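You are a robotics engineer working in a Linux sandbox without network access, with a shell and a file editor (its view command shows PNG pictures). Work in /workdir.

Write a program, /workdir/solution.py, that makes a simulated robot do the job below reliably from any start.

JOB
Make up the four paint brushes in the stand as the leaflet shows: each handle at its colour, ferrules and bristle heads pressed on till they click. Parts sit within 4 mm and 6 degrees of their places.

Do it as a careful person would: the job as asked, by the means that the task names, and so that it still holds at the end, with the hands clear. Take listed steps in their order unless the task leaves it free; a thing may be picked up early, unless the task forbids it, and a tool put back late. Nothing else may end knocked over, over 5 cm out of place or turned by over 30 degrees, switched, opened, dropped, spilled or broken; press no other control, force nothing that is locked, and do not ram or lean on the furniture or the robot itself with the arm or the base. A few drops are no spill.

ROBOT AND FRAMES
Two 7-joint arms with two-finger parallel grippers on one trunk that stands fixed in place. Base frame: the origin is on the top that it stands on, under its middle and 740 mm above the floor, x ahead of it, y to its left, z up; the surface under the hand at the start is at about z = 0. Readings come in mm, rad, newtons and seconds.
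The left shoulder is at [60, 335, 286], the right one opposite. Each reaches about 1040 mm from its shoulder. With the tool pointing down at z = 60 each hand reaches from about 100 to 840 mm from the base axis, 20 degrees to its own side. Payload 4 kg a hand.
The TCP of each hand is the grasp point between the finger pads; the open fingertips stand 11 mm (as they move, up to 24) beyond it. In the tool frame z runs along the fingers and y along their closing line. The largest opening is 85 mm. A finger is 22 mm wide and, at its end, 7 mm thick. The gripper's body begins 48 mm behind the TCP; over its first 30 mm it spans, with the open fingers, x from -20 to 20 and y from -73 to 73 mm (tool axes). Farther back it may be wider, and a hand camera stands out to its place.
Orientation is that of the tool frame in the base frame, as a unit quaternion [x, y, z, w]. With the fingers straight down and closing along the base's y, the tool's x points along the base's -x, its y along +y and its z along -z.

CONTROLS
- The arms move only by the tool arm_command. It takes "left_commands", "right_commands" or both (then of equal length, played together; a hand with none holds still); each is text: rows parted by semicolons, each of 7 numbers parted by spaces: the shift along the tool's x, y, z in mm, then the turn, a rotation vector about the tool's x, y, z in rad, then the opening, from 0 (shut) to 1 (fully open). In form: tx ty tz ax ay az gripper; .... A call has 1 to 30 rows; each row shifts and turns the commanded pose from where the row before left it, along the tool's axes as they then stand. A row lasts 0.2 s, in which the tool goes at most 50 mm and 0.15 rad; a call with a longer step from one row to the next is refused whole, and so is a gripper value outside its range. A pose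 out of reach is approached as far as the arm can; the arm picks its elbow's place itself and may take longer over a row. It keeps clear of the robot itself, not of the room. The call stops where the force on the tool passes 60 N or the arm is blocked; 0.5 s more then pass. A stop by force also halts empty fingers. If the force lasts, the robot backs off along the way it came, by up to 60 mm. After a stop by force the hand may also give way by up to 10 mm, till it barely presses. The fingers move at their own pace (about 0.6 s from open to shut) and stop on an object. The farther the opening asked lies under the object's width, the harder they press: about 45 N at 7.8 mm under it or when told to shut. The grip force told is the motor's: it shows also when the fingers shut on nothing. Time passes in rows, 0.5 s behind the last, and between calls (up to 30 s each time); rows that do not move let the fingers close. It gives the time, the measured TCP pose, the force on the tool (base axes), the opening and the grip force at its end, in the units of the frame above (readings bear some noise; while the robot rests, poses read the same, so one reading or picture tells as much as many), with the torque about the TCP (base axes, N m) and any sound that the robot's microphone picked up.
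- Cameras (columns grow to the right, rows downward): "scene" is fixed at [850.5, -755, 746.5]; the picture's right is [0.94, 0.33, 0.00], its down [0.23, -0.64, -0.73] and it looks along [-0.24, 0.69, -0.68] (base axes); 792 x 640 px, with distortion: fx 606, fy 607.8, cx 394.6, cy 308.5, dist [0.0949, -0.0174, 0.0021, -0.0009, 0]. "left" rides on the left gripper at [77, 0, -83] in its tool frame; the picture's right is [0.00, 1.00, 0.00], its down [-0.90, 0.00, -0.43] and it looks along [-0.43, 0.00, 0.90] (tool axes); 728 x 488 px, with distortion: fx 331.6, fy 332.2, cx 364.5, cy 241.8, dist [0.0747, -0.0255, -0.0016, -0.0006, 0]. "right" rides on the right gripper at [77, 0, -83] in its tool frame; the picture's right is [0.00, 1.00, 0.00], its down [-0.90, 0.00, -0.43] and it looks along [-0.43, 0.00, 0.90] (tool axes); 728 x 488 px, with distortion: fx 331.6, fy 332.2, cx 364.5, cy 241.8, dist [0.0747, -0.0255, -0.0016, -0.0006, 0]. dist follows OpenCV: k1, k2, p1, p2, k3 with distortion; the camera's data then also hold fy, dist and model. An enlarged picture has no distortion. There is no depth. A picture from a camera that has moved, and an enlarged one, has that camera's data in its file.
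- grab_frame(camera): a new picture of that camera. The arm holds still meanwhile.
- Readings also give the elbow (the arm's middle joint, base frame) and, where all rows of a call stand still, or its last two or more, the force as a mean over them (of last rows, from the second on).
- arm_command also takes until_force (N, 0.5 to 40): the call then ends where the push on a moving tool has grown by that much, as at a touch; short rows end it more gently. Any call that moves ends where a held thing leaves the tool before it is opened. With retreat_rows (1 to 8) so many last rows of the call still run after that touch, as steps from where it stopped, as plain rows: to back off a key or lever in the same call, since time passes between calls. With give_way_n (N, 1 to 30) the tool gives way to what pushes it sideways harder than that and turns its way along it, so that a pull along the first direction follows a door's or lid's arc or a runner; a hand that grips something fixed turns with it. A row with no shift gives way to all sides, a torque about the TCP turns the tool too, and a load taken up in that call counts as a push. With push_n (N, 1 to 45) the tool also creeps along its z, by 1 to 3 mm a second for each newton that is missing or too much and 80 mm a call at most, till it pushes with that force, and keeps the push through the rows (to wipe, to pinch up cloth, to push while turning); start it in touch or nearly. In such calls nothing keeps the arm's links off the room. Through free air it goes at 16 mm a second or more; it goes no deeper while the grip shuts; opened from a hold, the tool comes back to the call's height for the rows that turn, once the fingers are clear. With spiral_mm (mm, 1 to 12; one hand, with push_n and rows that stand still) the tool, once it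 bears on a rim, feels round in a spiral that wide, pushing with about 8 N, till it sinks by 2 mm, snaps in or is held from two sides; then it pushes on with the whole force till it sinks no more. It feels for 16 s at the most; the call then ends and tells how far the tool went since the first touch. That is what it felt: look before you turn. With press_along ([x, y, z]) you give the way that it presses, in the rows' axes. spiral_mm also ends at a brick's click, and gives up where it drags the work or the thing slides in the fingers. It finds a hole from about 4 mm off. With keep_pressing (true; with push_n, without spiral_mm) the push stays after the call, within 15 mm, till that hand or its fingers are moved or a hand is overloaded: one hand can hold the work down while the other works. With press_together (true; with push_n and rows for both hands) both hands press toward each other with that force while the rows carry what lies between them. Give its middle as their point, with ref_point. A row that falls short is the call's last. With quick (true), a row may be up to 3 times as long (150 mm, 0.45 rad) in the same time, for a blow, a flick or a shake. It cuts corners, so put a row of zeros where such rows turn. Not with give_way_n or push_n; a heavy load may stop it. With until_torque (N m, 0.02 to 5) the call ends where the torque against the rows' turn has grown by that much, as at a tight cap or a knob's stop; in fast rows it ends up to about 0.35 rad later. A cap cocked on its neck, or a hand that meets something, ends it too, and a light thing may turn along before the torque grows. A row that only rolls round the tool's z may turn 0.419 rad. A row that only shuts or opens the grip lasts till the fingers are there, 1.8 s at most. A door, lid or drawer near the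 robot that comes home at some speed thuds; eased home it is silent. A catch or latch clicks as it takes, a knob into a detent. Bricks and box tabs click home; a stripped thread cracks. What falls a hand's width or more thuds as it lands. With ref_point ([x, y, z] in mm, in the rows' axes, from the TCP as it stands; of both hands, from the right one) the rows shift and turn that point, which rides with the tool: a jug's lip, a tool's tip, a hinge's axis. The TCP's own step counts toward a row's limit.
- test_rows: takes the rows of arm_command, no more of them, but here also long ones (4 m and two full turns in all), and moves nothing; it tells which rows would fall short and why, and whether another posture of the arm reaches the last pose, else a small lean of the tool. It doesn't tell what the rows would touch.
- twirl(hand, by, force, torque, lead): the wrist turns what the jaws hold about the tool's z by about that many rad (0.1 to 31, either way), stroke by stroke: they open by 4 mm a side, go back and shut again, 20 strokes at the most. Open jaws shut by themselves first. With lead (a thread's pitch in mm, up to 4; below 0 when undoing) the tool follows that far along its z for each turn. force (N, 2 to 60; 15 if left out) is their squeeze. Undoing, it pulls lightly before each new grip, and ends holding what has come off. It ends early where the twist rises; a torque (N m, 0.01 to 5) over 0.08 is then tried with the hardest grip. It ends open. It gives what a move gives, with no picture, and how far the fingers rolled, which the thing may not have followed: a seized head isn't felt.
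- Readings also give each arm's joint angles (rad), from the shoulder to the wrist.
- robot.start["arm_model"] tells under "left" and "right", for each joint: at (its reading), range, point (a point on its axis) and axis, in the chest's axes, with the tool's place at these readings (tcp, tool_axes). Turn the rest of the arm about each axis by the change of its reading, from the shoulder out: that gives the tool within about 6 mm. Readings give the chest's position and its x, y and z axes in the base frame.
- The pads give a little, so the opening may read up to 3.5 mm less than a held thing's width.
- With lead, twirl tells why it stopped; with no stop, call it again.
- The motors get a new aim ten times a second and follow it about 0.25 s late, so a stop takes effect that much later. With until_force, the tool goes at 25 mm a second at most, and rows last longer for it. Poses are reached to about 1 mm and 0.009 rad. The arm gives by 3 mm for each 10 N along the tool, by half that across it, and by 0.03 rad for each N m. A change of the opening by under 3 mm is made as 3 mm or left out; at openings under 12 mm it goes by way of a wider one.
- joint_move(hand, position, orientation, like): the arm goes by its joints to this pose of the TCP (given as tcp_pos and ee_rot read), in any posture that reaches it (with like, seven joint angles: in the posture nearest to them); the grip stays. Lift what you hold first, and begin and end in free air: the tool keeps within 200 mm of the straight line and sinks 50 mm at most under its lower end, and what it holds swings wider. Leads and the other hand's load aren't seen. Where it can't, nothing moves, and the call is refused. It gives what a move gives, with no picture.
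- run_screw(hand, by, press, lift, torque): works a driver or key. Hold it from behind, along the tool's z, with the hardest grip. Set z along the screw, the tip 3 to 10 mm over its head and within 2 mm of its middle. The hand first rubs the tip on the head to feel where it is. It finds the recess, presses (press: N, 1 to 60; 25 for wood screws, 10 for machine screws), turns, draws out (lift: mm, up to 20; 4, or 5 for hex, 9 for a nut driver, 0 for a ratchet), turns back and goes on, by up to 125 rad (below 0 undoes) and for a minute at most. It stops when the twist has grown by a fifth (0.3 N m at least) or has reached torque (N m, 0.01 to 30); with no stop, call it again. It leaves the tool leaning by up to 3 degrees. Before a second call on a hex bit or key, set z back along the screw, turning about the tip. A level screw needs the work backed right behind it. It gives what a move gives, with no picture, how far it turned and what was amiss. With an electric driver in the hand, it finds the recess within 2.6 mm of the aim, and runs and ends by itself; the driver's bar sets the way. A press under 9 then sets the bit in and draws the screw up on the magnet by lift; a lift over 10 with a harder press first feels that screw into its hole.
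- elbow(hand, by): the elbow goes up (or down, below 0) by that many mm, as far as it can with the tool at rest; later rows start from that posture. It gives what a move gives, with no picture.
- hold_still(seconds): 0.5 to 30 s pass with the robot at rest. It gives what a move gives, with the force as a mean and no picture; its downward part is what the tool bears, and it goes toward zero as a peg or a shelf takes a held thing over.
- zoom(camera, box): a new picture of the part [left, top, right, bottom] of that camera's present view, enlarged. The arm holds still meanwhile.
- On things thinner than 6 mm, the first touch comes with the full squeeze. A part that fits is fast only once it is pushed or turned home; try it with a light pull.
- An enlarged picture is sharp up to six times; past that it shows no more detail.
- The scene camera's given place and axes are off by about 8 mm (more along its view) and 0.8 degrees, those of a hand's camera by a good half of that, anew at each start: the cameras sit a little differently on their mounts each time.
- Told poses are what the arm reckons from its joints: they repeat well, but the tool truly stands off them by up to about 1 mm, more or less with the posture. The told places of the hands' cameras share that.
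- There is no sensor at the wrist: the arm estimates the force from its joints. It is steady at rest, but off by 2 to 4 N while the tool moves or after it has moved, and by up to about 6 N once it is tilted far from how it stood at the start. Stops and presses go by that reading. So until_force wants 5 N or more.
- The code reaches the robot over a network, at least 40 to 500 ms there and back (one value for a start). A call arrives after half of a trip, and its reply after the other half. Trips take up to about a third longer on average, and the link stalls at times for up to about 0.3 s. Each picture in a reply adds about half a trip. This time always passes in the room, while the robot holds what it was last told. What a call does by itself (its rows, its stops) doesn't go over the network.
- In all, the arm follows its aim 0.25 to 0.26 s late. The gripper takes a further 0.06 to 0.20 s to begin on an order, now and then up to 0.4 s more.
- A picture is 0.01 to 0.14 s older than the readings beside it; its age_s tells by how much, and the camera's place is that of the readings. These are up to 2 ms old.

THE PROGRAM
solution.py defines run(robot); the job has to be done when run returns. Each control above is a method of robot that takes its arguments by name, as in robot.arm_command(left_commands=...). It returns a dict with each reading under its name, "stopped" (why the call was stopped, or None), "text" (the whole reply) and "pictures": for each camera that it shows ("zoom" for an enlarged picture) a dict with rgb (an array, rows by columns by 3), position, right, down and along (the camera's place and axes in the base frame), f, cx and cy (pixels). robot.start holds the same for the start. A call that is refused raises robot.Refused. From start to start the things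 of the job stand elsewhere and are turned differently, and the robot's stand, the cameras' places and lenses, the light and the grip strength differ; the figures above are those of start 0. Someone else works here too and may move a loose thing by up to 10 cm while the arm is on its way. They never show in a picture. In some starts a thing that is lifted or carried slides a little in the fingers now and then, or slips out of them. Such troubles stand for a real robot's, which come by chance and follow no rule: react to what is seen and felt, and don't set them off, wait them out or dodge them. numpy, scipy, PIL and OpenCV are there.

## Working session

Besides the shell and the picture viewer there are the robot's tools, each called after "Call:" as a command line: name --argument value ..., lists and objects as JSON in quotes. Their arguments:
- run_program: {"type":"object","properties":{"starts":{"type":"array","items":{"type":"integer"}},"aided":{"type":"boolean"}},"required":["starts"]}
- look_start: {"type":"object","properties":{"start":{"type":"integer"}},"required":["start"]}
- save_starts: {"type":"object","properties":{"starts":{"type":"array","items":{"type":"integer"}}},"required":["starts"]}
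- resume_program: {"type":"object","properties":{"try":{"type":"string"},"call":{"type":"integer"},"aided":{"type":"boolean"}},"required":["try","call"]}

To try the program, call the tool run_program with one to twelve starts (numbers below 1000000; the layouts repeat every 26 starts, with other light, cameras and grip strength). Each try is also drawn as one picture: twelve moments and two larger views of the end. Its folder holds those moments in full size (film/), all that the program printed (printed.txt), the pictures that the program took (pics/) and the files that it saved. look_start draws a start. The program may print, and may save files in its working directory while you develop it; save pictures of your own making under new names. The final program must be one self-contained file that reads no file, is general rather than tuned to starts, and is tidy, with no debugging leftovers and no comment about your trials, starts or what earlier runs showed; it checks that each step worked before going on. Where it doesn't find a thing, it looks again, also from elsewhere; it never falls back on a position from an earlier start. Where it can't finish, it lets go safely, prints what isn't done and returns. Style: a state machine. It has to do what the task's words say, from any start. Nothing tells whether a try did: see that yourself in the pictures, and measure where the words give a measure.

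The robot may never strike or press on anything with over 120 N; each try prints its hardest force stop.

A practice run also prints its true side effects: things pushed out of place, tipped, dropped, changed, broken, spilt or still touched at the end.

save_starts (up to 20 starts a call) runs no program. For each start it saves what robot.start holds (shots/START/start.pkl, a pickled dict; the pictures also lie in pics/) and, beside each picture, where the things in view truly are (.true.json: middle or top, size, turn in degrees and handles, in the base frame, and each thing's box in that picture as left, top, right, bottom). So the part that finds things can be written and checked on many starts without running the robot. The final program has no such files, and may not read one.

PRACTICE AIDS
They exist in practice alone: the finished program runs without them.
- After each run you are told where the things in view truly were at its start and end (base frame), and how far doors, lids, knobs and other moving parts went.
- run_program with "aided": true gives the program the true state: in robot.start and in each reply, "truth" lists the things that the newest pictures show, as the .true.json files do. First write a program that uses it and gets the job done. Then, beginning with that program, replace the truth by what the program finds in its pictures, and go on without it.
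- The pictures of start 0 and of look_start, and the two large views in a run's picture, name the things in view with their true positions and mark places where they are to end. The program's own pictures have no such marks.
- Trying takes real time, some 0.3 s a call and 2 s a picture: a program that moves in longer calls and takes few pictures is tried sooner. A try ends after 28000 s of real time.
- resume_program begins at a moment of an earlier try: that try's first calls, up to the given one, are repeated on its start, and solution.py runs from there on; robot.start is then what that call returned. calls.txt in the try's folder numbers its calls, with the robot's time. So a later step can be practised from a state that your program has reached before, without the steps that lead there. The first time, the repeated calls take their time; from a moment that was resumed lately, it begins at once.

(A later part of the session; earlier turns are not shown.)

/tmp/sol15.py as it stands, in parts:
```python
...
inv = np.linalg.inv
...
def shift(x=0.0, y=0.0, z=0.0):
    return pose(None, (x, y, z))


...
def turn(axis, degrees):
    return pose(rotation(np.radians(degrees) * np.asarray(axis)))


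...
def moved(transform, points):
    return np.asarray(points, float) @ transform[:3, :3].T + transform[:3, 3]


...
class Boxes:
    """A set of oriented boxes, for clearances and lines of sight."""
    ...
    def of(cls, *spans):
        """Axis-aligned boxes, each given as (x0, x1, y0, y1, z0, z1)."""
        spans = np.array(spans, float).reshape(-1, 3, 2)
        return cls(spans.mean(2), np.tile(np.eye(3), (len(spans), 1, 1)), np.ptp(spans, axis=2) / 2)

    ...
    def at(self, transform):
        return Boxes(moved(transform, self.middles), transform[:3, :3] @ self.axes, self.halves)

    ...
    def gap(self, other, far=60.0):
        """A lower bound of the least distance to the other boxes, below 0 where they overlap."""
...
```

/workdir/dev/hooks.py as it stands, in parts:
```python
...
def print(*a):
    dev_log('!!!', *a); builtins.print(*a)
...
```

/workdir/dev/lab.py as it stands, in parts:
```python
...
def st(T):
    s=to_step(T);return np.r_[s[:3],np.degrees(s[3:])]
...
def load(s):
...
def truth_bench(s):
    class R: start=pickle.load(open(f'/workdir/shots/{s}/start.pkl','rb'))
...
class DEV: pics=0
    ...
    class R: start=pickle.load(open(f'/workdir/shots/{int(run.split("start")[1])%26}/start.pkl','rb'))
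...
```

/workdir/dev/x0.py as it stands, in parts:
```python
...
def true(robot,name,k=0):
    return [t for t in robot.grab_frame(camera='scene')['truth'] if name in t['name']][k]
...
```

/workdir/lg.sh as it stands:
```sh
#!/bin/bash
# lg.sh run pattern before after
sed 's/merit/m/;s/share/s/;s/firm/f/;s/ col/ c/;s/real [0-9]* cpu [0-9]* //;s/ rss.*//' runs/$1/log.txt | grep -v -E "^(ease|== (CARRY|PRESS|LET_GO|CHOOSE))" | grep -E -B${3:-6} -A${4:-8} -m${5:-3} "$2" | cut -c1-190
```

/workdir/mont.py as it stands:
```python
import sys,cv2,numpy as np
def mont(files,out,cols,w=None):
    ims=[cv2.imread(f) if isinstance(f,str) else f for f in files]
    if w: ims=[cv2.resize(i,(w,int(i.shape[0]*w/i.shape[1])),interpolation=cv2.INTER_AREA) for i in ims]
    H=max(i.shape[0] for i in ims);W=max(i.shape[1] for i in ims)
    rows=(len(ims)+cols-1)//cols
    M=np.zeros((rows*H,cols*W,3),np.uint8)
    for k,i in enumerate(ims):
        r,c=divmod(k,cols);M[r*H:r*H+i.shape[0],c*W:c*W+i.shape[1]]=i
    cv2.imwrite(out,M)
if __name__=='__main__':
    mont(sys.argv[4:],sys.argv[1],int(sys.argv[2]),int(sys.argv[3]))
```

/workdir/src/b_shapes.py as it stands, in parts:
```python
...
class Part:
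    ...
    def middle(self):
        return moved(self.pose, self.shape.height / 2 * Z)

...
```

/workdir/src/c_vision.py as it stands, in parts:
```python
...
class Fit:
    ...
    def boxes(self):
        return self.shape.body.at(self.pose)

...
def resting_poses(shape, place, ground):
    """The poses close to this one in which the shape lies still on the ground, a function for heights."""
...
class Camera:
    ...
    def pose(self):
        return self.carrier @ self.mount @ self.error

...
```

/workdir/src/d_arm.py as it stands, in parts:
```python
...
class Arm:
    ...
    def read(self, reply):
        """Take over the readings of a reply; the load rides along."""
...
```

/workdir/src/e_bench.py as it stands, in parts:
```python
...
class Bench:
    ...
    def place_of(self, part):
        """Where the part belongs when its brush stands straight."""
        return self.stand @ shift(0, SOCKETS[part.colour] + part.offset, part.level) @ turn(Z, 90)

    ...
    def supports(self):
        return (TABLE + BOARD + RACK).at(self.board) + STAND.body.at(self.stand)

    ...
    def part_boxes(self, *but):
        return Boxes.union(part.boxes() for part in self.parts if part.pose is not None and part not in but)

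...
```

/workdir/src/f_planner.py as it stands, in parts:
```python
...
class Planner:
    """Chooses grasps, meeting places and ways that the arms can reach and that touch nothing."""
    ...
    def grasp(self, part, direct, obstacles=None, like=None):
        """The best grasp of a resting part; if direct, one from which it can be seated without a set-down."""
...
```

Call:
run_program --starts '[1037,1019,1008,1057,1074,1035]' --aided true

```text
start 1037: the program ran to its end; ended at 1325 s after 768 calls; force stops 0; side effects: none; picture: runs/025_start1037/film.png
truly, at the start (base frame, mm): blue brush handle middle [482.0, -375.0, 17.0], turned 90.0 degrees; orange brush handle middle [482.0, -270.0, 17.0], turned 90.0 degrees; yellow brush handle middle [482.0, 240.0, 17.0], turned 90.0 degrees; red brush handle middle [482.0, 330.0, 17.0], turned 90.0 degrees; double tin ferrule middle [682.0, -366.0, 18.0], turned -142.0 degrees; twin bristle head middle [693.0, 34.0, 15.0], turned -81.0 degrees; twin bristle head middle [676.0, 94.0, 15.0], turned -6.0 degrees; wide tin ferrule middle [619.0, -272.0, 18.0], turned 155.0 degrees; wide bristle head middle [633.0, 176.0, 44.0], turned 90.0 degrees; medium tin ferrule middle [672.0, -189.0, 18.0], turned -134.0 degrees; medium bristle head middle [633.0, 262.0, 44.0], turned 90.0 degrees; narrow tin ferrule middle [623.0, -39.0, 18.0], turned 176.0 degrees; narrow bristle head middle [633.0, 329.0, 44.0], turned 90.0 degrees; brush leaflet middle [218.0, -9.0, 133.0], turned 89.0 degrees; brush stand middle [483.0, -15.0, 40.0], turned 90.0 degrees; brush job board middle [533.0, -15.0, 9.0], turned 90.0 degrees
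truly, at the end (base frame, mm): blue brush handle middle [483.0, -140.0, 102.0], turned -90.0 degrees; orange brush handle middle [483.0, -40.0, 102.0], turned -90.0 degrees; yellow brush handle middle [483.0, 45.0, 102.0], turned -90.0 degrees; red brush handle middle [483.0, 113.0, 102.0], turned 90.0 degrees; double tin ferrule middle [483.0, -140.0, 185.0], turned 90.0 degrees; twin bristle head middle [483.0, -120.0, 218.0], turned 90.0 degrees; twin bristle head middle [483.0, -159.0, 218.0], turned -90.0 degrees; wide tin ferrule middle [483.0, -40.0, 185.0], turned 90.0 degrees; wide bristle head middle [483.0, -40.0, 218.0], turned 90.0 degrees; medium tin ferrule middle [483.0, 45.0, 185.0], turned 90.0 degrees; medium bristle head middle [483.0, 45.0, 218.0], turned 90.0 degrees; narrow tin ferrule middle [483.0, 113.0, 185.0], turned 90.0 degrees; narrow bristle head middle [483.0, 113.0, 218.0], turned 90.0 degrees; brush leaflet middle [218.0, -9.0, 133.0], turned 89.0 degrees
ALIGN: the yellow handle slipped out of the right hand
solution.py:991: RuntimeWarning: invalid value encountered in sqrt
  return np.sqrt(57.5 ** 2 - (opening / 2 - 5.5) ** 2) - 33
ALIGN: the red handle slipped out of the right hand
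INSERT: the blue handle came down on the rim
INSERT: the blue handle came down on the rim
INSERT: the blue handle came down on the rim
HAND_OVER: the double ferrule slipped out of the right hand
INSERT: the wide head came down on the rim
INSERT: the wide head came down on the rim
INSERT: the wide head came down on the rim
All four brushes are made up.

start 1019: the program ran to its end; ended at 1552 s after 919 calls; force stops 0; side effects: none; picture: runs/025_start1019/film.png
truly, at the start (base frame, mm): blue brush handle middle [482.0, -375.0, 17.0], turned 90.0 degrees; orange brush handle middle [482.0, -270.0, 17.0], turned 90.0 degrees; yellow brush handle middle [481.0, 240.0, 17.0], turned 90.0 degrees; red brush handle middle [481.0, 330.0, 17.0], turned 90.0 degrees; double tin ferrule middle [640.0, -419.0, 18.0], turned 119.0 degrees; twin bristle head middle [689.0, 49.0, 15.0], turned 138.0 degrees; twin bristle head middle [584.0, 161.0, 15.0], turned -7.0 degrees; wide tin ferrule middle [639.0, -238.0, 18.0], turned 15.0 degrees; wide bristle head middle [633.0, 176.0, 44.0], turned 90.0 degrees; medium tin ferrule middle [694.0, -138.0, 18.0], turned 132.0 degrees; medium bristle head middle [633.0, 262.0, 44.0], turned 90.0 degrees; narrow tin ferrule middle [654.0, -44.0, 18.0], turned 107.0 degrees; narrow bristle head middle [633.0, 330.0, 44.0], turned 90.0 degrees; brush stand middle [483.0, -15.0, 40.0], turned 90.0 degrees; brush job board middle [533.0, -15.0, 9.0], turned 90.0 degrees; brush leaflet middle [218.0, 24.0, 133.0], turned 94.0 degrees
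truly, at the end (base frame, mm): blue brush handle middle [484.0, -140.0, 102.0], turned -90.0 degrees; orange brush handle middle [483.0, -40.0, 102.0], turned -90.0 degrees; yellow brush handle middle [483.0, 45.0, 102.0], turned -90.0 degrees; red brush handle middle [483.0, 113.0, 102.0], turned -91.0 degrees; double tin ferrule middle [484.0, -140.0, 185.0], turned -90.0 degrees; twin bristle head middle [484.0, -160.0, 218.0], turned 90.0 degrees; twin bristle head middle [484.0, -121.0, 218.0], turned 90.0 degrees; wide tin ferrule middle [483.0, -40.0, 185.0], turned 90.0 degrees; wide bristle head middle [483.0, -40.0, 218.0], turned -90.0 degrees; medium tin ferrule middle [483.0, 45.0, 185.0], turned 90.0 degrees; medium bristle head middle [483.0, 45.0, 218.0], turned 90.0 degrees; narrow tin ferrule middle [483.0, 113.0, 185.0], turned 90.0 degrees; narrow bristle head middle [483.0, 113.0, 218.0], turned 90.0 degrees; brush leaflet middle [218.0, 24.0, 133.0], turned 94.0 degrees
HAND_OVER: the red handle slipped out of the left hand
INSERT: the blue handle came down on the rim
INSERT: the blue handle came down on the rim
INSERT: the blue handle came down on the rim
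ALIGN: the double ferrule slipped out of the left hand
INSERT: the narrow ferrule came down on the rim
INSERT: the narrow ferrule came down on the rim
INSERT: the narrow ferrule came down on the rim
ALIGN: the narrow ferrule slipped out of the left hand
INSERT: the wide head came down on the rim
ALIGN: the wide head slipped out of the left hand
HAND_OVER: the first twin head slipped out of the left hand
INSERT: the wide head came down on the rim
INSERT: the wide head came down on the rim
All four brushes are made up.

start 1008: the program ran to its end; ended at 1313 s after 720 calls; force stops 6, the hardest at 71 N; side effects: none; picture: runs/025_start1008/film.png
truly, at the start (base frame, mm): blue brush handle middle [217.0, -181.0, 17.0], turned 45.0 degrees; orange brush handle middle [291.0, -107.0, 17.0], turned 45.0 degrees; yellow brush handle middle [652.0, 253.0, 17.0], turned 45.0 degrees; red brush handle middle [715.0, 317.0, 17.0], turned 45.0 degrees; double tin ferrule middle [293.0, -335.0, 18.0], turned 161.0 degrees; twin bristle head middle [646.0, -31.0, 15.0], turned 127.0 degrees; twin bristle head middle [730.0, 48.0, 15.0], turned 111.0 degrees; wide tin ferrule middle [425.0, -227.0, 18.0], turned -74.0 degrees; wide bristle head middle [713.0, 101.0, 44.0], turned 45.0 degrees; medium tin ferrule middle [469.0, -144.0, 26.0], turned 45.0 degrees; medium bristle head middle [774.0, 162.0, 44.0], turned 45.0 degrees; narrow tin ferrule middle [559.0, -67.0, 18.0], turned 86.0 degrees; narrow bristle head middle [822.0, 209.0, 44.0], turned 45.0 degrees; brush stand middle [472.0, 72.0, 40.0], turned 45.0 degrees; brush job board middle [508.0, 37.0, 9.0], turned 45.0 degrees; brush leaflet middle [235.0, 170.0, 133.0], turned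 46.0 degrees
truly, at the end (base frame, mm): blue brush handle middle [385.0, -18.0, 102.0], turned -135.0 degrees; orange brush handle middle [455.0, 53.0, 102.0], turned -135.0 degrees; yellow brush handle middle [515.0, 114.0, 102.0], turned -135.0 degrees; red brush handle middle [563.0, 162.0, 102.0], turned 45.0 degrees; double tin ferrule middle [293.0, -335.0, 18.0], turned 161.0 degrees; twin bristle head middle [646.0, -31.0, 15.0], turned 127.0 degrees; twin bristle head middle [731.0, 48.0, 15.0], turned 111.0 degrees; wide tin ferrule middle [455.0, 53.0, 185.0], turned 45.0 degrees; wide bristle head middle [455.0, 53.0, 218.0], turned -135.0 degrees; medium tin ferrule middle [469.0, -144.0, 26.0], turned 45.0 degrees; medium bristle head middle [774.0, 162.0, 44.0], turned 45.0 degrees; narrow tin ferrule middle [563.0, 162.0, 185.0], turned 45.0 degrees; narrow bristle head middle [563.0, 162.0, 218.0], turned 45.0 degrees; brush leaflet middle [235.0, 170.0, 133.0], turned 46.0 degrees; brush stand middle [473.0, 71.0, 40.0], turned 45.0 degrees
HAND_OVER: the orange handle slipped out of the left hand
HAND_OVER: the yellow handle slipped out of the left hand
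ALIGN: the blue handle slipped out of the right hand
ALIGN: the red handle slipped out of the right hand
HAND_OVER: the left arm was stopped: stopped in row 3 (left hand): the force on the tool passed its limit at 66 N (the readings are from after the stop); the commanded pose is now the measured one
HAND_OVER: the left arm was stopped: stopped in row 3 (left hand): the force on the tool passed its limit at 68 N (the readings are from after the stop); the commanded pose is now the measured one
HAND_OVER: the left arm was stopped: stopped in row 2 (left hand): the force on the tool passed its limit at 71 N (the readings are from after the stop); the commanded pose is now the measured one
HAND_OVER: the left arm was stopped: stopped in row 3 (left hand): the force on the tool passed its limit at 64 N (the readings are from after the stop); the commanded pose is now the measured one
HAND_OVER: the left arm was stopped: stopped in row 3 (left hand): the force on the tool passed its limit at 68 N (the readings are from after the stop); the commanded pose is now the measured one
HAND_OVER: the left arm was stopped: stopped in row 3 (left hand): the force on the tool passed its limit at 68 N (the readings are from after the stop); the commanded pose is now the measured one
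INSERT: the yellow handle came down on the rim
ALIGN: the yellow handle slipped out of the left hand
HAND_OVER: the narrow ferrule slipped out of the right hand
HAND_OVER: the wide head slipped out of the right hand
INSERT: the wide head came down on the rim
Not home: blue handle, yellow handle, double ferrule, medium ferrule, first twin head, second twin head, medium head

start 1057: the program ran to its end; ended at 1439 s after 741 calls; force stops 0; side effects: none; picture: runs/025_start1057/film.png
truly, at the start (base frame, mm): blue brush handle middle [482.0, -375.0, 17.0], turned 90.0 degrees; orange brush handle middle [482.0, -270.0, 17.0], turned 90.0 degrees; yellow brush handle middle [482.0, 240.0, 17.0], turned 90.0 degrees; red brush handle middle [482.0, 330.0, 17.0], turned 90.0 degrees; double tin ferrule middle [693.0, -439.0, 18.0], turned 158.0 degrees; twin bristle head middle [687.0, 12.0, 15.0], turned 27.0 degrees; twin bristle head middle [706.0, 97.0, 13.0], turned 77.0 degrees; wide tin ferrule middle [633.0, -265.0, 26.0], turned 90.0 degrees; wide bristle head middle [633.0, 176.0, 44.0], turned 90.0 degrees; medium tin ferrule middle [694.0, -215.0, 18.0], turned 141.0 degrees; medium bristle head middle [633.0, 262.0, 44.0], turned 90.0 degrees; narrow tin ferrule middle [562.0, -154.0, 18.0], turned 87.0 degrees; narrow bristle head middle [633.0, 329.0, 44.0], turned 90.0 degrees; brush stand middle [483.0, -15.0, 40.0], turned 90.0 degrees; brush leaflet middle [226.0, 23.0, 133.0], turned 89.0 degrees; brush job board middle [533.0, -15.0, 9.0], turned 90.0 degrees
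truly, at the end (base frame, mm): blue brush handle middle [483.0, -140.0, 102.0], turned -90.0 degrees; orange brush handle middle [483.0, -40.0, 102.0], turned -90.0 degrees; yellow brush handle middle [483.0, 45.0, 102.0], turned -90.0 degrees; red brush handle middle [483.0, 113.0, 102.0], turned -90.0 degrees; double tin ferrule middle [345.0, -141.0, 9.0], turned 83.0 degrees; twin bristle head middle [687.0, 12.0, 15.0], turned 27.0 degrees; twin bristle head middle [708.0, 97.0, 13.0], turned 77.0 degrees; wide tin ferrule middle [483.0, -40.0, 185.0], turned 90.0 degrees; wide bristle head middle [483.0, -40.0, 218.0], turned 90.0 degrees; medium tin ferrule middle [389.0, 46.0, 18.0], turned 88.0 degrees; medium bristle head middle [633.0, 262.0, 44.0], turned 90.0 degrees; narrow tin ferrule middle [483.0, 113.0, 185.0], turned 90.0 degrees; narrow bristle head middle [499.0, 114.0, 105.0], turned 90.0 degrees; brush leaflet middle [226.0, 23.0, 133.0], turned 89.0 degrees
PICK: the orange handle slipped out of the right hand
HAND_OVER: the yellow handle slipped out of the left hand
HAND_OVER: the blue handle slipped out of the right hand
INSERT: the orange handle came down on the rim
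INSERT: the orange handle came down on the rim
INSERT: the orange handle came down on the rim
PICK: the yellow handle slipped out of the left hand
HAND_OVER: the narrow ferrule slipped out of the right hand
INSERT: the medium ferrule came down on the rim
ALIGN: the medium ferrule slipped out of the left hand
ALIGN: the double ferrule slipped out of the left hand
ALIGN: the narrow head slipped out of the left hand
Not home: double ferrule, medium ferrule, first twin head, second twin head, medium head, narrow head

start 1074: the program ran to its end; ended at 1442 s after 836 calls; force stops 0; side effects: none; picture: runs/025_start1074/film.png
truly, at the start (base frame, mm): blue brush handle middle [217.0, -181.0, 17.0], turned 45.0 degrees; orange brush handle middle [291.0, -107.0, 17.0], turned 45.0 degrees; yellow brush handle middle [652.0, 253.0, 17.0], turned 45.0 degrees; red brush handle middle [715.0, 317.0, 17.0], turned 45.0 degrees; double tin ferrule middle [319.0, -340.0, 18.0], turned 17.0 degrees; twin bristle head middle [677.0, -44.0, 13.0], turned -147.0 degrees; twin bristle head middle [717.0, 0.0, 13.0], turned 109.0 degrees; wide tin ferrule middle [381.0, -206.0, 18.0], turned 47.0 degrees; wide bristle head middle [713.0, 101.0, 44.0], turned 45.0 degrees; medium tin ferrule middle [477.0, -193.0, 18.0], turned 62.0 degrees; medium bristle head middle [774.0, 162.0, 44.0], turned 45.0 degrees; narrow tin ferrule middle [570.0, -122.0, 18.0], turned -37.0 degrees; narrow bristle head middle [822.0, 210.0, 44.0], turned 45.0 degrees; brush leaflet middle [280.0, 224.0, 133.0], turned 45.0 degrees; brush stand middle [472.0, 72.0, 40.0], turned 45.0 degrees; brush job board middle [508.0, 37.0, 9.0], turned 45.0 degrees
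truly, at the end (base frame, mm): blue brush handle middle [384.0, -16.0, 102.0], turned -135.0 degrees; orange brush handle middle [454.0, 54.0, 102.0], turned -135.0 degrees; yellow brush handle middle [514.0, 114.0, 102.0], turned -135.0 degrees; red brush handle middle [562.0, 163.0, 102.0], turned -135.0 degrees; double tin ferrule middle [384.0, -16.0, 185.0], turned -135.0 degrees; twin bristle head middle [370.0, -30.0, 218.0], turned 45.0 degrees; twin bristle head middle [397.0, -3.0, 218.0], turned -135.0 degrees; wide tin ferrule middle [354.0, 139.0, 17.0], turned 46.0 degrees; wide bristle head middle [714.0, 101.0, 44.0], turned 45.0 degrees; medium tin ferrule middle [514.0, 114.0, 185.0], turned 45.0 degrees; medium bristle head middle [514.0, 114.0, 219.0], turned 45.0 degrees; narrow tin ferrule middle [562.0, 163.0, 185.0], turned 45.0 degrees; narrow bristle head middle [562.0, 163.0, 218.0], turned 45.0 degrees; brush leaflet middle [280.0, 224.0, 133.0], turned 45.0 degrees; brush stand middle [472.0, 72.0, 40.0], turned 45.0 degrees
HAND_OVER: the yellow handle slipped out of the left hand
INSERT: the blue handle came down on the rim
INSERT: the blue handle came down on the rim
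INSERT: the blue handle came down on the rim
PICK: the left hand met something 4 mm short of the red handle
ALIGN: the narrow ferrule slipped out of the left hand
ALIGN: the wide ferrule slipped out of the right hand
INSERT: the double ferrule came down on the rim
INSERT: the double ferrule came down on the rim
INSERT: the double ferrule came down on the rim
ALIGN: the second twin head slipped out of the left hand
Not home: wide ferrule, wide head

start 1035: the program ran to its end; ended at 1324 s after 683 calls; force stops 0; side effects: none; picture: runs/025_start1035/film.png
truly, at the start (base frame, mm): blue brush handle middle [482.0, -375.0, 17.0], turned 90.0 degrees; orange brush handle middle [482.0, -270.0, 17.0], turned 90.0 degrees; yellow brush handle middle [482.0, 240.0, 17.0], turned 90.0 degrees; red brush handle middle [482.0, 330.0, 17.0], turned 90.0 degrees; double tin ferrule middle [620.0, -436.0, 18.0], turned -95.0 degrees; twin bristle head middle [704.0, 67.0, 13.0], turned 3.0 degrees; twin bristle head middle [690.0, 140.0, 15.0], turned 174.0 degrees; wide tin ferrule middle [647.0, -252.0, 18.0], turned 140.0 degrees; wide bristle head middle [633.0, 176.0, 44.0], turned 90.0 degrees; medium tin ferrule middle [611.0, -150.0, 18.0], turned 85.0 degrees; medium bristle head middle [633.0, 262.0, 44.0], turned 90.0 degrees; narrow tin ferrule middle [649.0, -53.0, 18.0], turned -126.0 degrees; narrow bristle head middle [633.0, 330.0, 44.0], turned 90.0 degrees; brush stand middle [483.0, -15.0, 40.0], turned 90.0 degrees; brush leaflet middle [213.0, -3.0, 133.0], turned 87.0 degrees; brush job board middle [533.0, -15.0, 9.0], turned 90.0 degrees
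truly, at the end (base frame, mm): blue brush handle middle [483.0, -140.0, 102.0], turned -90.0 degrees; orange brush handle middle [483.0, -40.0, 102.0], turned -90.0 degrees; yellow brush handle middle [483.0, 45.0, 102.0], turned -90.0 degrees; red brush handle middle [483.0, 113.0, 102.0], turned -90.0 degrees; double tin ferrule middle [483.0, -140.0, 185.0], turned 90.0 degrees; twin bristle head middle [483.0, -159.0, 218.0], turned -90.0 degrees; twin bristle head middle [483.0, -120.0, 218.0], turned 90.0 degrees; wide tin ferrule middle [483.0, -40.0, 185.0], turned 90.0 degrees; wide bristle head middle [483.0, -40.0, 218.0], turned 90.0 degrees; medium tin ferrule middle [483.0, 45.0, 185.0], turned 90.0 degrees; medium bristle head middle [483.0, 45.0, 219.0], turned 90.0 degrees; narrow tin ferrule middle [483.0, 113.0, 185.0], turned 90.0 degrees; narrow bristle head middle [483.0, 113.0, 218.0], turned 90.0 degrees; brush leaflet middle [213.0, -3.0, 133.0], turned 87.0 degrees
INSERT: the yellow handle came down on the rim
INSERT: the yellow handle came down on the rim
INSERT: the medium ferrule came down on the rim
INSERT: the medium ferrule came down on the rim
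INSERT: the medium ferrule came down on the rim
ALIGN: the wide head slipped out of the left hand
All four brushes are made up.
```

```bash
cd /workdir && ./lg.sh 025_start1008 "was stopped" 26 4 1 | cut -c1-150; grep -A1 -h "test drop" runs/025_start{1008,1057,1074}/log.txt | grep -E "test|thud" | cut -c1-80
```

```text
   fit 21 grip blue handle m 0.62 s 0.57 f 0.50 c 0.80 seen 584 at [   1.1 -122.   169.7] err [ 0.5  0.9 -0.6] tilt 1.0/0 
   fit 22 stand brush stand m 0.86 s 0.89 f 0.71 c 0.97 seen 1303 at [-0.1  0.6 39.9] err [-0.1  1.4 -0.1] tilt 0.1/0 
== ALIGN blue handle right clock 267 call 129
!!! test drop blue handle [  -0.2 -124.4  185.8]
   > r heard: thud
!!! ALIGN: the blue handle slipped out of the right hand
== RECOVER blue handle right clock 271 call 133
== SURVEY blue handle right clock 274 call 138
== APPROACH red handle left clock 313 call 158
   fit 23 track red handle m 0.69 s 0.69 f 0.54 c 0.84 seen 549 at [ -1.  344.3  17.2] err [0.1 0.1 0.8] tilt 89.9/90 
== PICK red handle left clock 326 call 163
== HAND_OVER red handle left clock 337 call 171
   fit 24 grip red handle m 0.57 s 0.72 f 0.60 c 0.40 seen 332 at [ 29.4 240.8 150.2] err [-1.2  0.3  0.6] tilt 42.7/42 
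== ALIGN red handle right clock 361 call 184
!!! test drop red handle [ 35.9 227.8 173.9]
   > r heard: thud
!!! ALIGN: the red handle slipped out of the right hand
== RECOVER red handle right clock 368 call 189
   fit 25 track wide head m 0.36 s 0.46 f 0.33 c 0.29 seen 497 at [148.5 187.8  43.1] err [-37.   -9.2  17.4] tilt 0.1/93 
   fit 26 found wide head m 0.73 s 0.85 f 0.64 c 0.93 seen 535 at [184.9 198.1  26.7] err [-0.6  1.1  1. ] tilt 93.0/93 
== APPROACH orange handle right clock 370 call 194
   fit 27 track orange handle m 0.69 s 0.66 f 0.60 c 0.82 seen 671 at [  95.5 -211.    17.4] err [-0.5  0.7  0. ] tilt 89.8/90 
== PICK orange handle right clock 378 call 198
== HAND_OVER orange handle right clock 386 call 202
   fit 28 grip orange handle m 0.53 s 0.72 f 0.52 c 0.35 seen 435 at [  90.3 -240.3  105.9] err [0.7 0.2 0.5] tilt 45.9/45 
   > l stopped in row 3 (left hand): the force on the tool passed its limit at 66 N (the readings are from after the stop); the commanded pose is now 
!!! HAND_OVER: the left arm was stopped: stopped in row 3 (left hand): the force on the tool passed its limit at 66 N (the readings are from after the
== RECOVER orange handle right clock 400 call 210
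== HAND_OVER orange handle right clock 401 call 213
   fit 29 grip orange handle m 0.50 s 0.71 f 0.48 c 0.32 seen 434 at [  90.8 -240.6  105.2] err [ 0.6 -0.9  0.8] tilt 45.6/45 
   > l stopped in row 3 (left hand): the force on the tool passed its limit at 68 N (the readings are from after the stop); the commanded pose is now 
!!! test drop orange handle [  95.2 -194.6  105.2]
!!! test drop blue handle [  -0.2 -124.4  185.8]
   > r heard: thud
!!! test drop red handle [ 35.9 227.8 173.9]
   > r heard: thud
!!! test drop yellow handle [ -1.1  60.1 165.8]
!!! test drop wide head [ 74.5  72.2 102.2]
!!! test drop yellow handle [ 19.4 188.5 121.7]
!!! test drop blue handle [   2.9 -247.5   66. ]
!!! test drop narrow ferrule [ 97.2 -76.5  52.8]
!!! test drop medium ferrule [-23.7  60.3 243. ]
   > l heard: thud
!!! test drop double ferrule [ -24.8 -125.   234.3]
   > l heard: thud
!!! test drop narrow head [ 15.2 128.9 269. ]
   > l heard: thud
!!! test drop yellow handle [ -1.5 250.8  60.1]
   > l heard: thud
!!! test drop narrow ferrule [ 77.9 161.6 160.4]
   > l heard: thud
!!! test drop wide ferrule [-24.3 -25.2 235. ]
   > r heard: thud, thud
!!! test drop second twin head [ 59.6  15.1 227. ]
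   > l heard: thud
```

```bash
cd /workdir && cat dev/t17.py; python - <<'EOF'
import json,glob,numpy as np
np.set_printoptions(precision=0,suppress=True,linewidth=200)
L=[]
for s in range(26):
    th={t['name']:t for f in glob.glob(f'shots/{s}/pics/*.true.json') for t in json.load(open(f))['things']}
    S,l=th['brush stand'],th['brush leaflet'];a=np.radians(S['yaw']-90);R=np.array([[np.cos(a),np.sin(a)],[-np.sin(a),np.cos(a)]])
    L.append([*R@(np.array(l['centre'][:2])-S['centre'][:2]),l['yaw']-S['yaw']])
print(np.array(L).T);print(l)
EOF
```

```text
exec(open('/workdir/dev/lab.py').read())
rng=np.random.default_rng(int(sys.argv[1]));t0=time.time();res=[]
while time.time()-t0<float(sys.argv[2]):
    s=rng.choice([0,4,2]);b=truth_bench(s);P=Planner(b);p=b.parts[rng.integers(13)]
    for q in b.parts:
        q.seated=q is not p and (q.level<p.level or q.level==p.level and rng.random()<.5);q.pose=b.place_of(q) if q.seated else None
    rests=[r.pose for r in p.shape.rests]+[STANDING@shift(z=34)@turn(X,180)]*(p.kind is FERRULE)
    k=0 if rng.random()<.6 else rng.integers(len(rests));R=rests[k];R=shift(*-moved(R,Z*p.shape.height/2)[:2])@R
    u,v,yaw=rng.uniform(-125,235),rng.normal()*170,rng.uniform(0,360)
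    p.pose=resting_poses(p.shape,b.board@shift(u,v)@turn(Z,yaw)@R,b.ground)[0]
    if p.boxes().gap(b.fixtures())<-2.5 or p.boxes().gap(b.part_boxes(p))<0 or k and abs(p.pose[2,:3]).max()<.98: continue
    g=P.grasp(p,False);r='ok' if g else 'NONE'
    if not g and hasattr(P,'drag'): r='drag' if P.drag(p) else 'NONE'
    res.append((u,r))
    if r=='NONE': print(s,p.name,'rest',k,'u%d v%d z%d yaw%d'%(u,v,p.middle[2],yaw%180),end=' | ')
print()
for lo in range(-125,235,45): x=[r for u,r in res if lo<=u<lo+45];print(lo,len(x),x.count('drag'),x.count('NONE'),end=' | ')
[[-283. -289. -242. -291. -255. -265. -281. -275. -243. -250. -267. -264. -291. -289. -245. -262. -243. -257. -292. -257. -237. -270. -258. -265. -282. -257.]
 [ -32.  -57.  -37.   35.  127.   39.  -69.  -49.  -28.   69.   18.  115.   -8.  -16.   59.  113.    8.   38.   -8.    3.  -98.   12.   46.    6.   53.  -14.]
 [  -8.  -16.   -2.   -1.   -2.    4.    4.    9.    0.   -6.    9.    5.   -6.    1.   -3.   -4.    1.   -1.    0.   -2.    1.   -3.   -3.   -1.   -2.    1.]]
{'name': 'brush leaflet', 'centre': [251.0, -215.0, 133.0], 'size': [420.0, 193.0, 265.0], 'yaw': 136.0, 'tilt': 0, 'foot_top_z': [0.0, 265.0], 'box': [-17, -14, 66, 153]}
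```

```bash
cd /workdir && cat > dev/t26.py <<'EOF'
exec(open('/workdir/dev/lab.py').read())
rng=np.random.default_rng(int(sys.argv[1]));t0=time.time();res=[];Z0=LEAFLET_ZONE
def leaf(s):
    t=[t for f in glob.glob(f'shots/{s}/pics/*.true.json') for t in json.load(open(f))['things'] if t['name']=='brush leaflet'][0]
    return Boxes.of((-200,0,-214,214,0,296)).at(shift(*t['centre'][:2])@turn(Z,t['yaw']-90)@shift(x=100)@turn(Y,-24.5))
while time.time()-t0<float(sys.argv[2]):
    s=rng.integers(26);b=truth_bench(s);P=Planner(b);p=b.parts[rng.integers(4,13)];L=leaf(s)
    for q in b.parts:
        q.seated=q is not p and (q.level<p.level or q.level==p.level and rng.random()<.5);q.pose=b.place_of(q) if q.seated else None
    rests=[r.pose for r in p.shape.rests]
    k=0 if rng.random()<.7 else rng.integers(len(rests));R=rests[k];R=shift(*-moved(R,Z*p.shape.height/2)[:2])@R
    u,v,yaw=rng.uniform(-160,-40),rng.normal()*110,rng.choice([90,270])+rng.normal()*35
    p.pose=resting_poses(p.shape,b.board@shift(u,v)@turn(Z,yaw)@R,b.ground)[0]
    if p.boxes().gap(b.supports()+L)<-2.5 or p.boxes().gap(b.part_boxes(p))<0 or k and abs(p.pose[2,:3]).max()<.98: continue
    LEAFLET_ZONE=Z0;g0=bool(P.grasp(p,False));LEAFLET_ZONE=L.at(inv(b.board));g1=g0 or bool(P.grasp(p,False))
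    res.append((u,g0,g1))
    if not g1 and len(sys.argv)>3: print(round(st(b.board)[5]),p.name,'rest',k,'u%d v%d z%d yaw%d'%(u,v,p.middle[2],yaw%180),end=' | ')
res=np.array(res)
for lo in range(-160,-40,20): x=res[(res[:,0]>=lo)&(res[:,0]<lo+20)];print(lo,len(x),x[:,1:].sum(0),end=' | ')
print()
EOF
(python dev/t26.py 1 200 > o1.txt & python dev/t26.py 2 200 v > o2.txt; wait); cat o1.txt; tail -c 2500 o2.txt
```

```text
-160 14 [ 0. 14.] | -140 33 [14. 32.] | -120 35 [22. 35.] | -100 45 [39. 45.] | -80 43 [36. 43.] | -60 37 [31. 34.] | 
0 medium head rest 1 u-44 v69 z48 yaw122 | 0 wide head rest 2 u-54 v-128 z44 yaw50 | -160 15 [ 0. 15.] | -140 19 [ 2. 19.] | -120 45 [30. 45.] | -100 41 [34. 41.] | -80 46 [40. 46.] | -60 44 [34. 42.] | 
```

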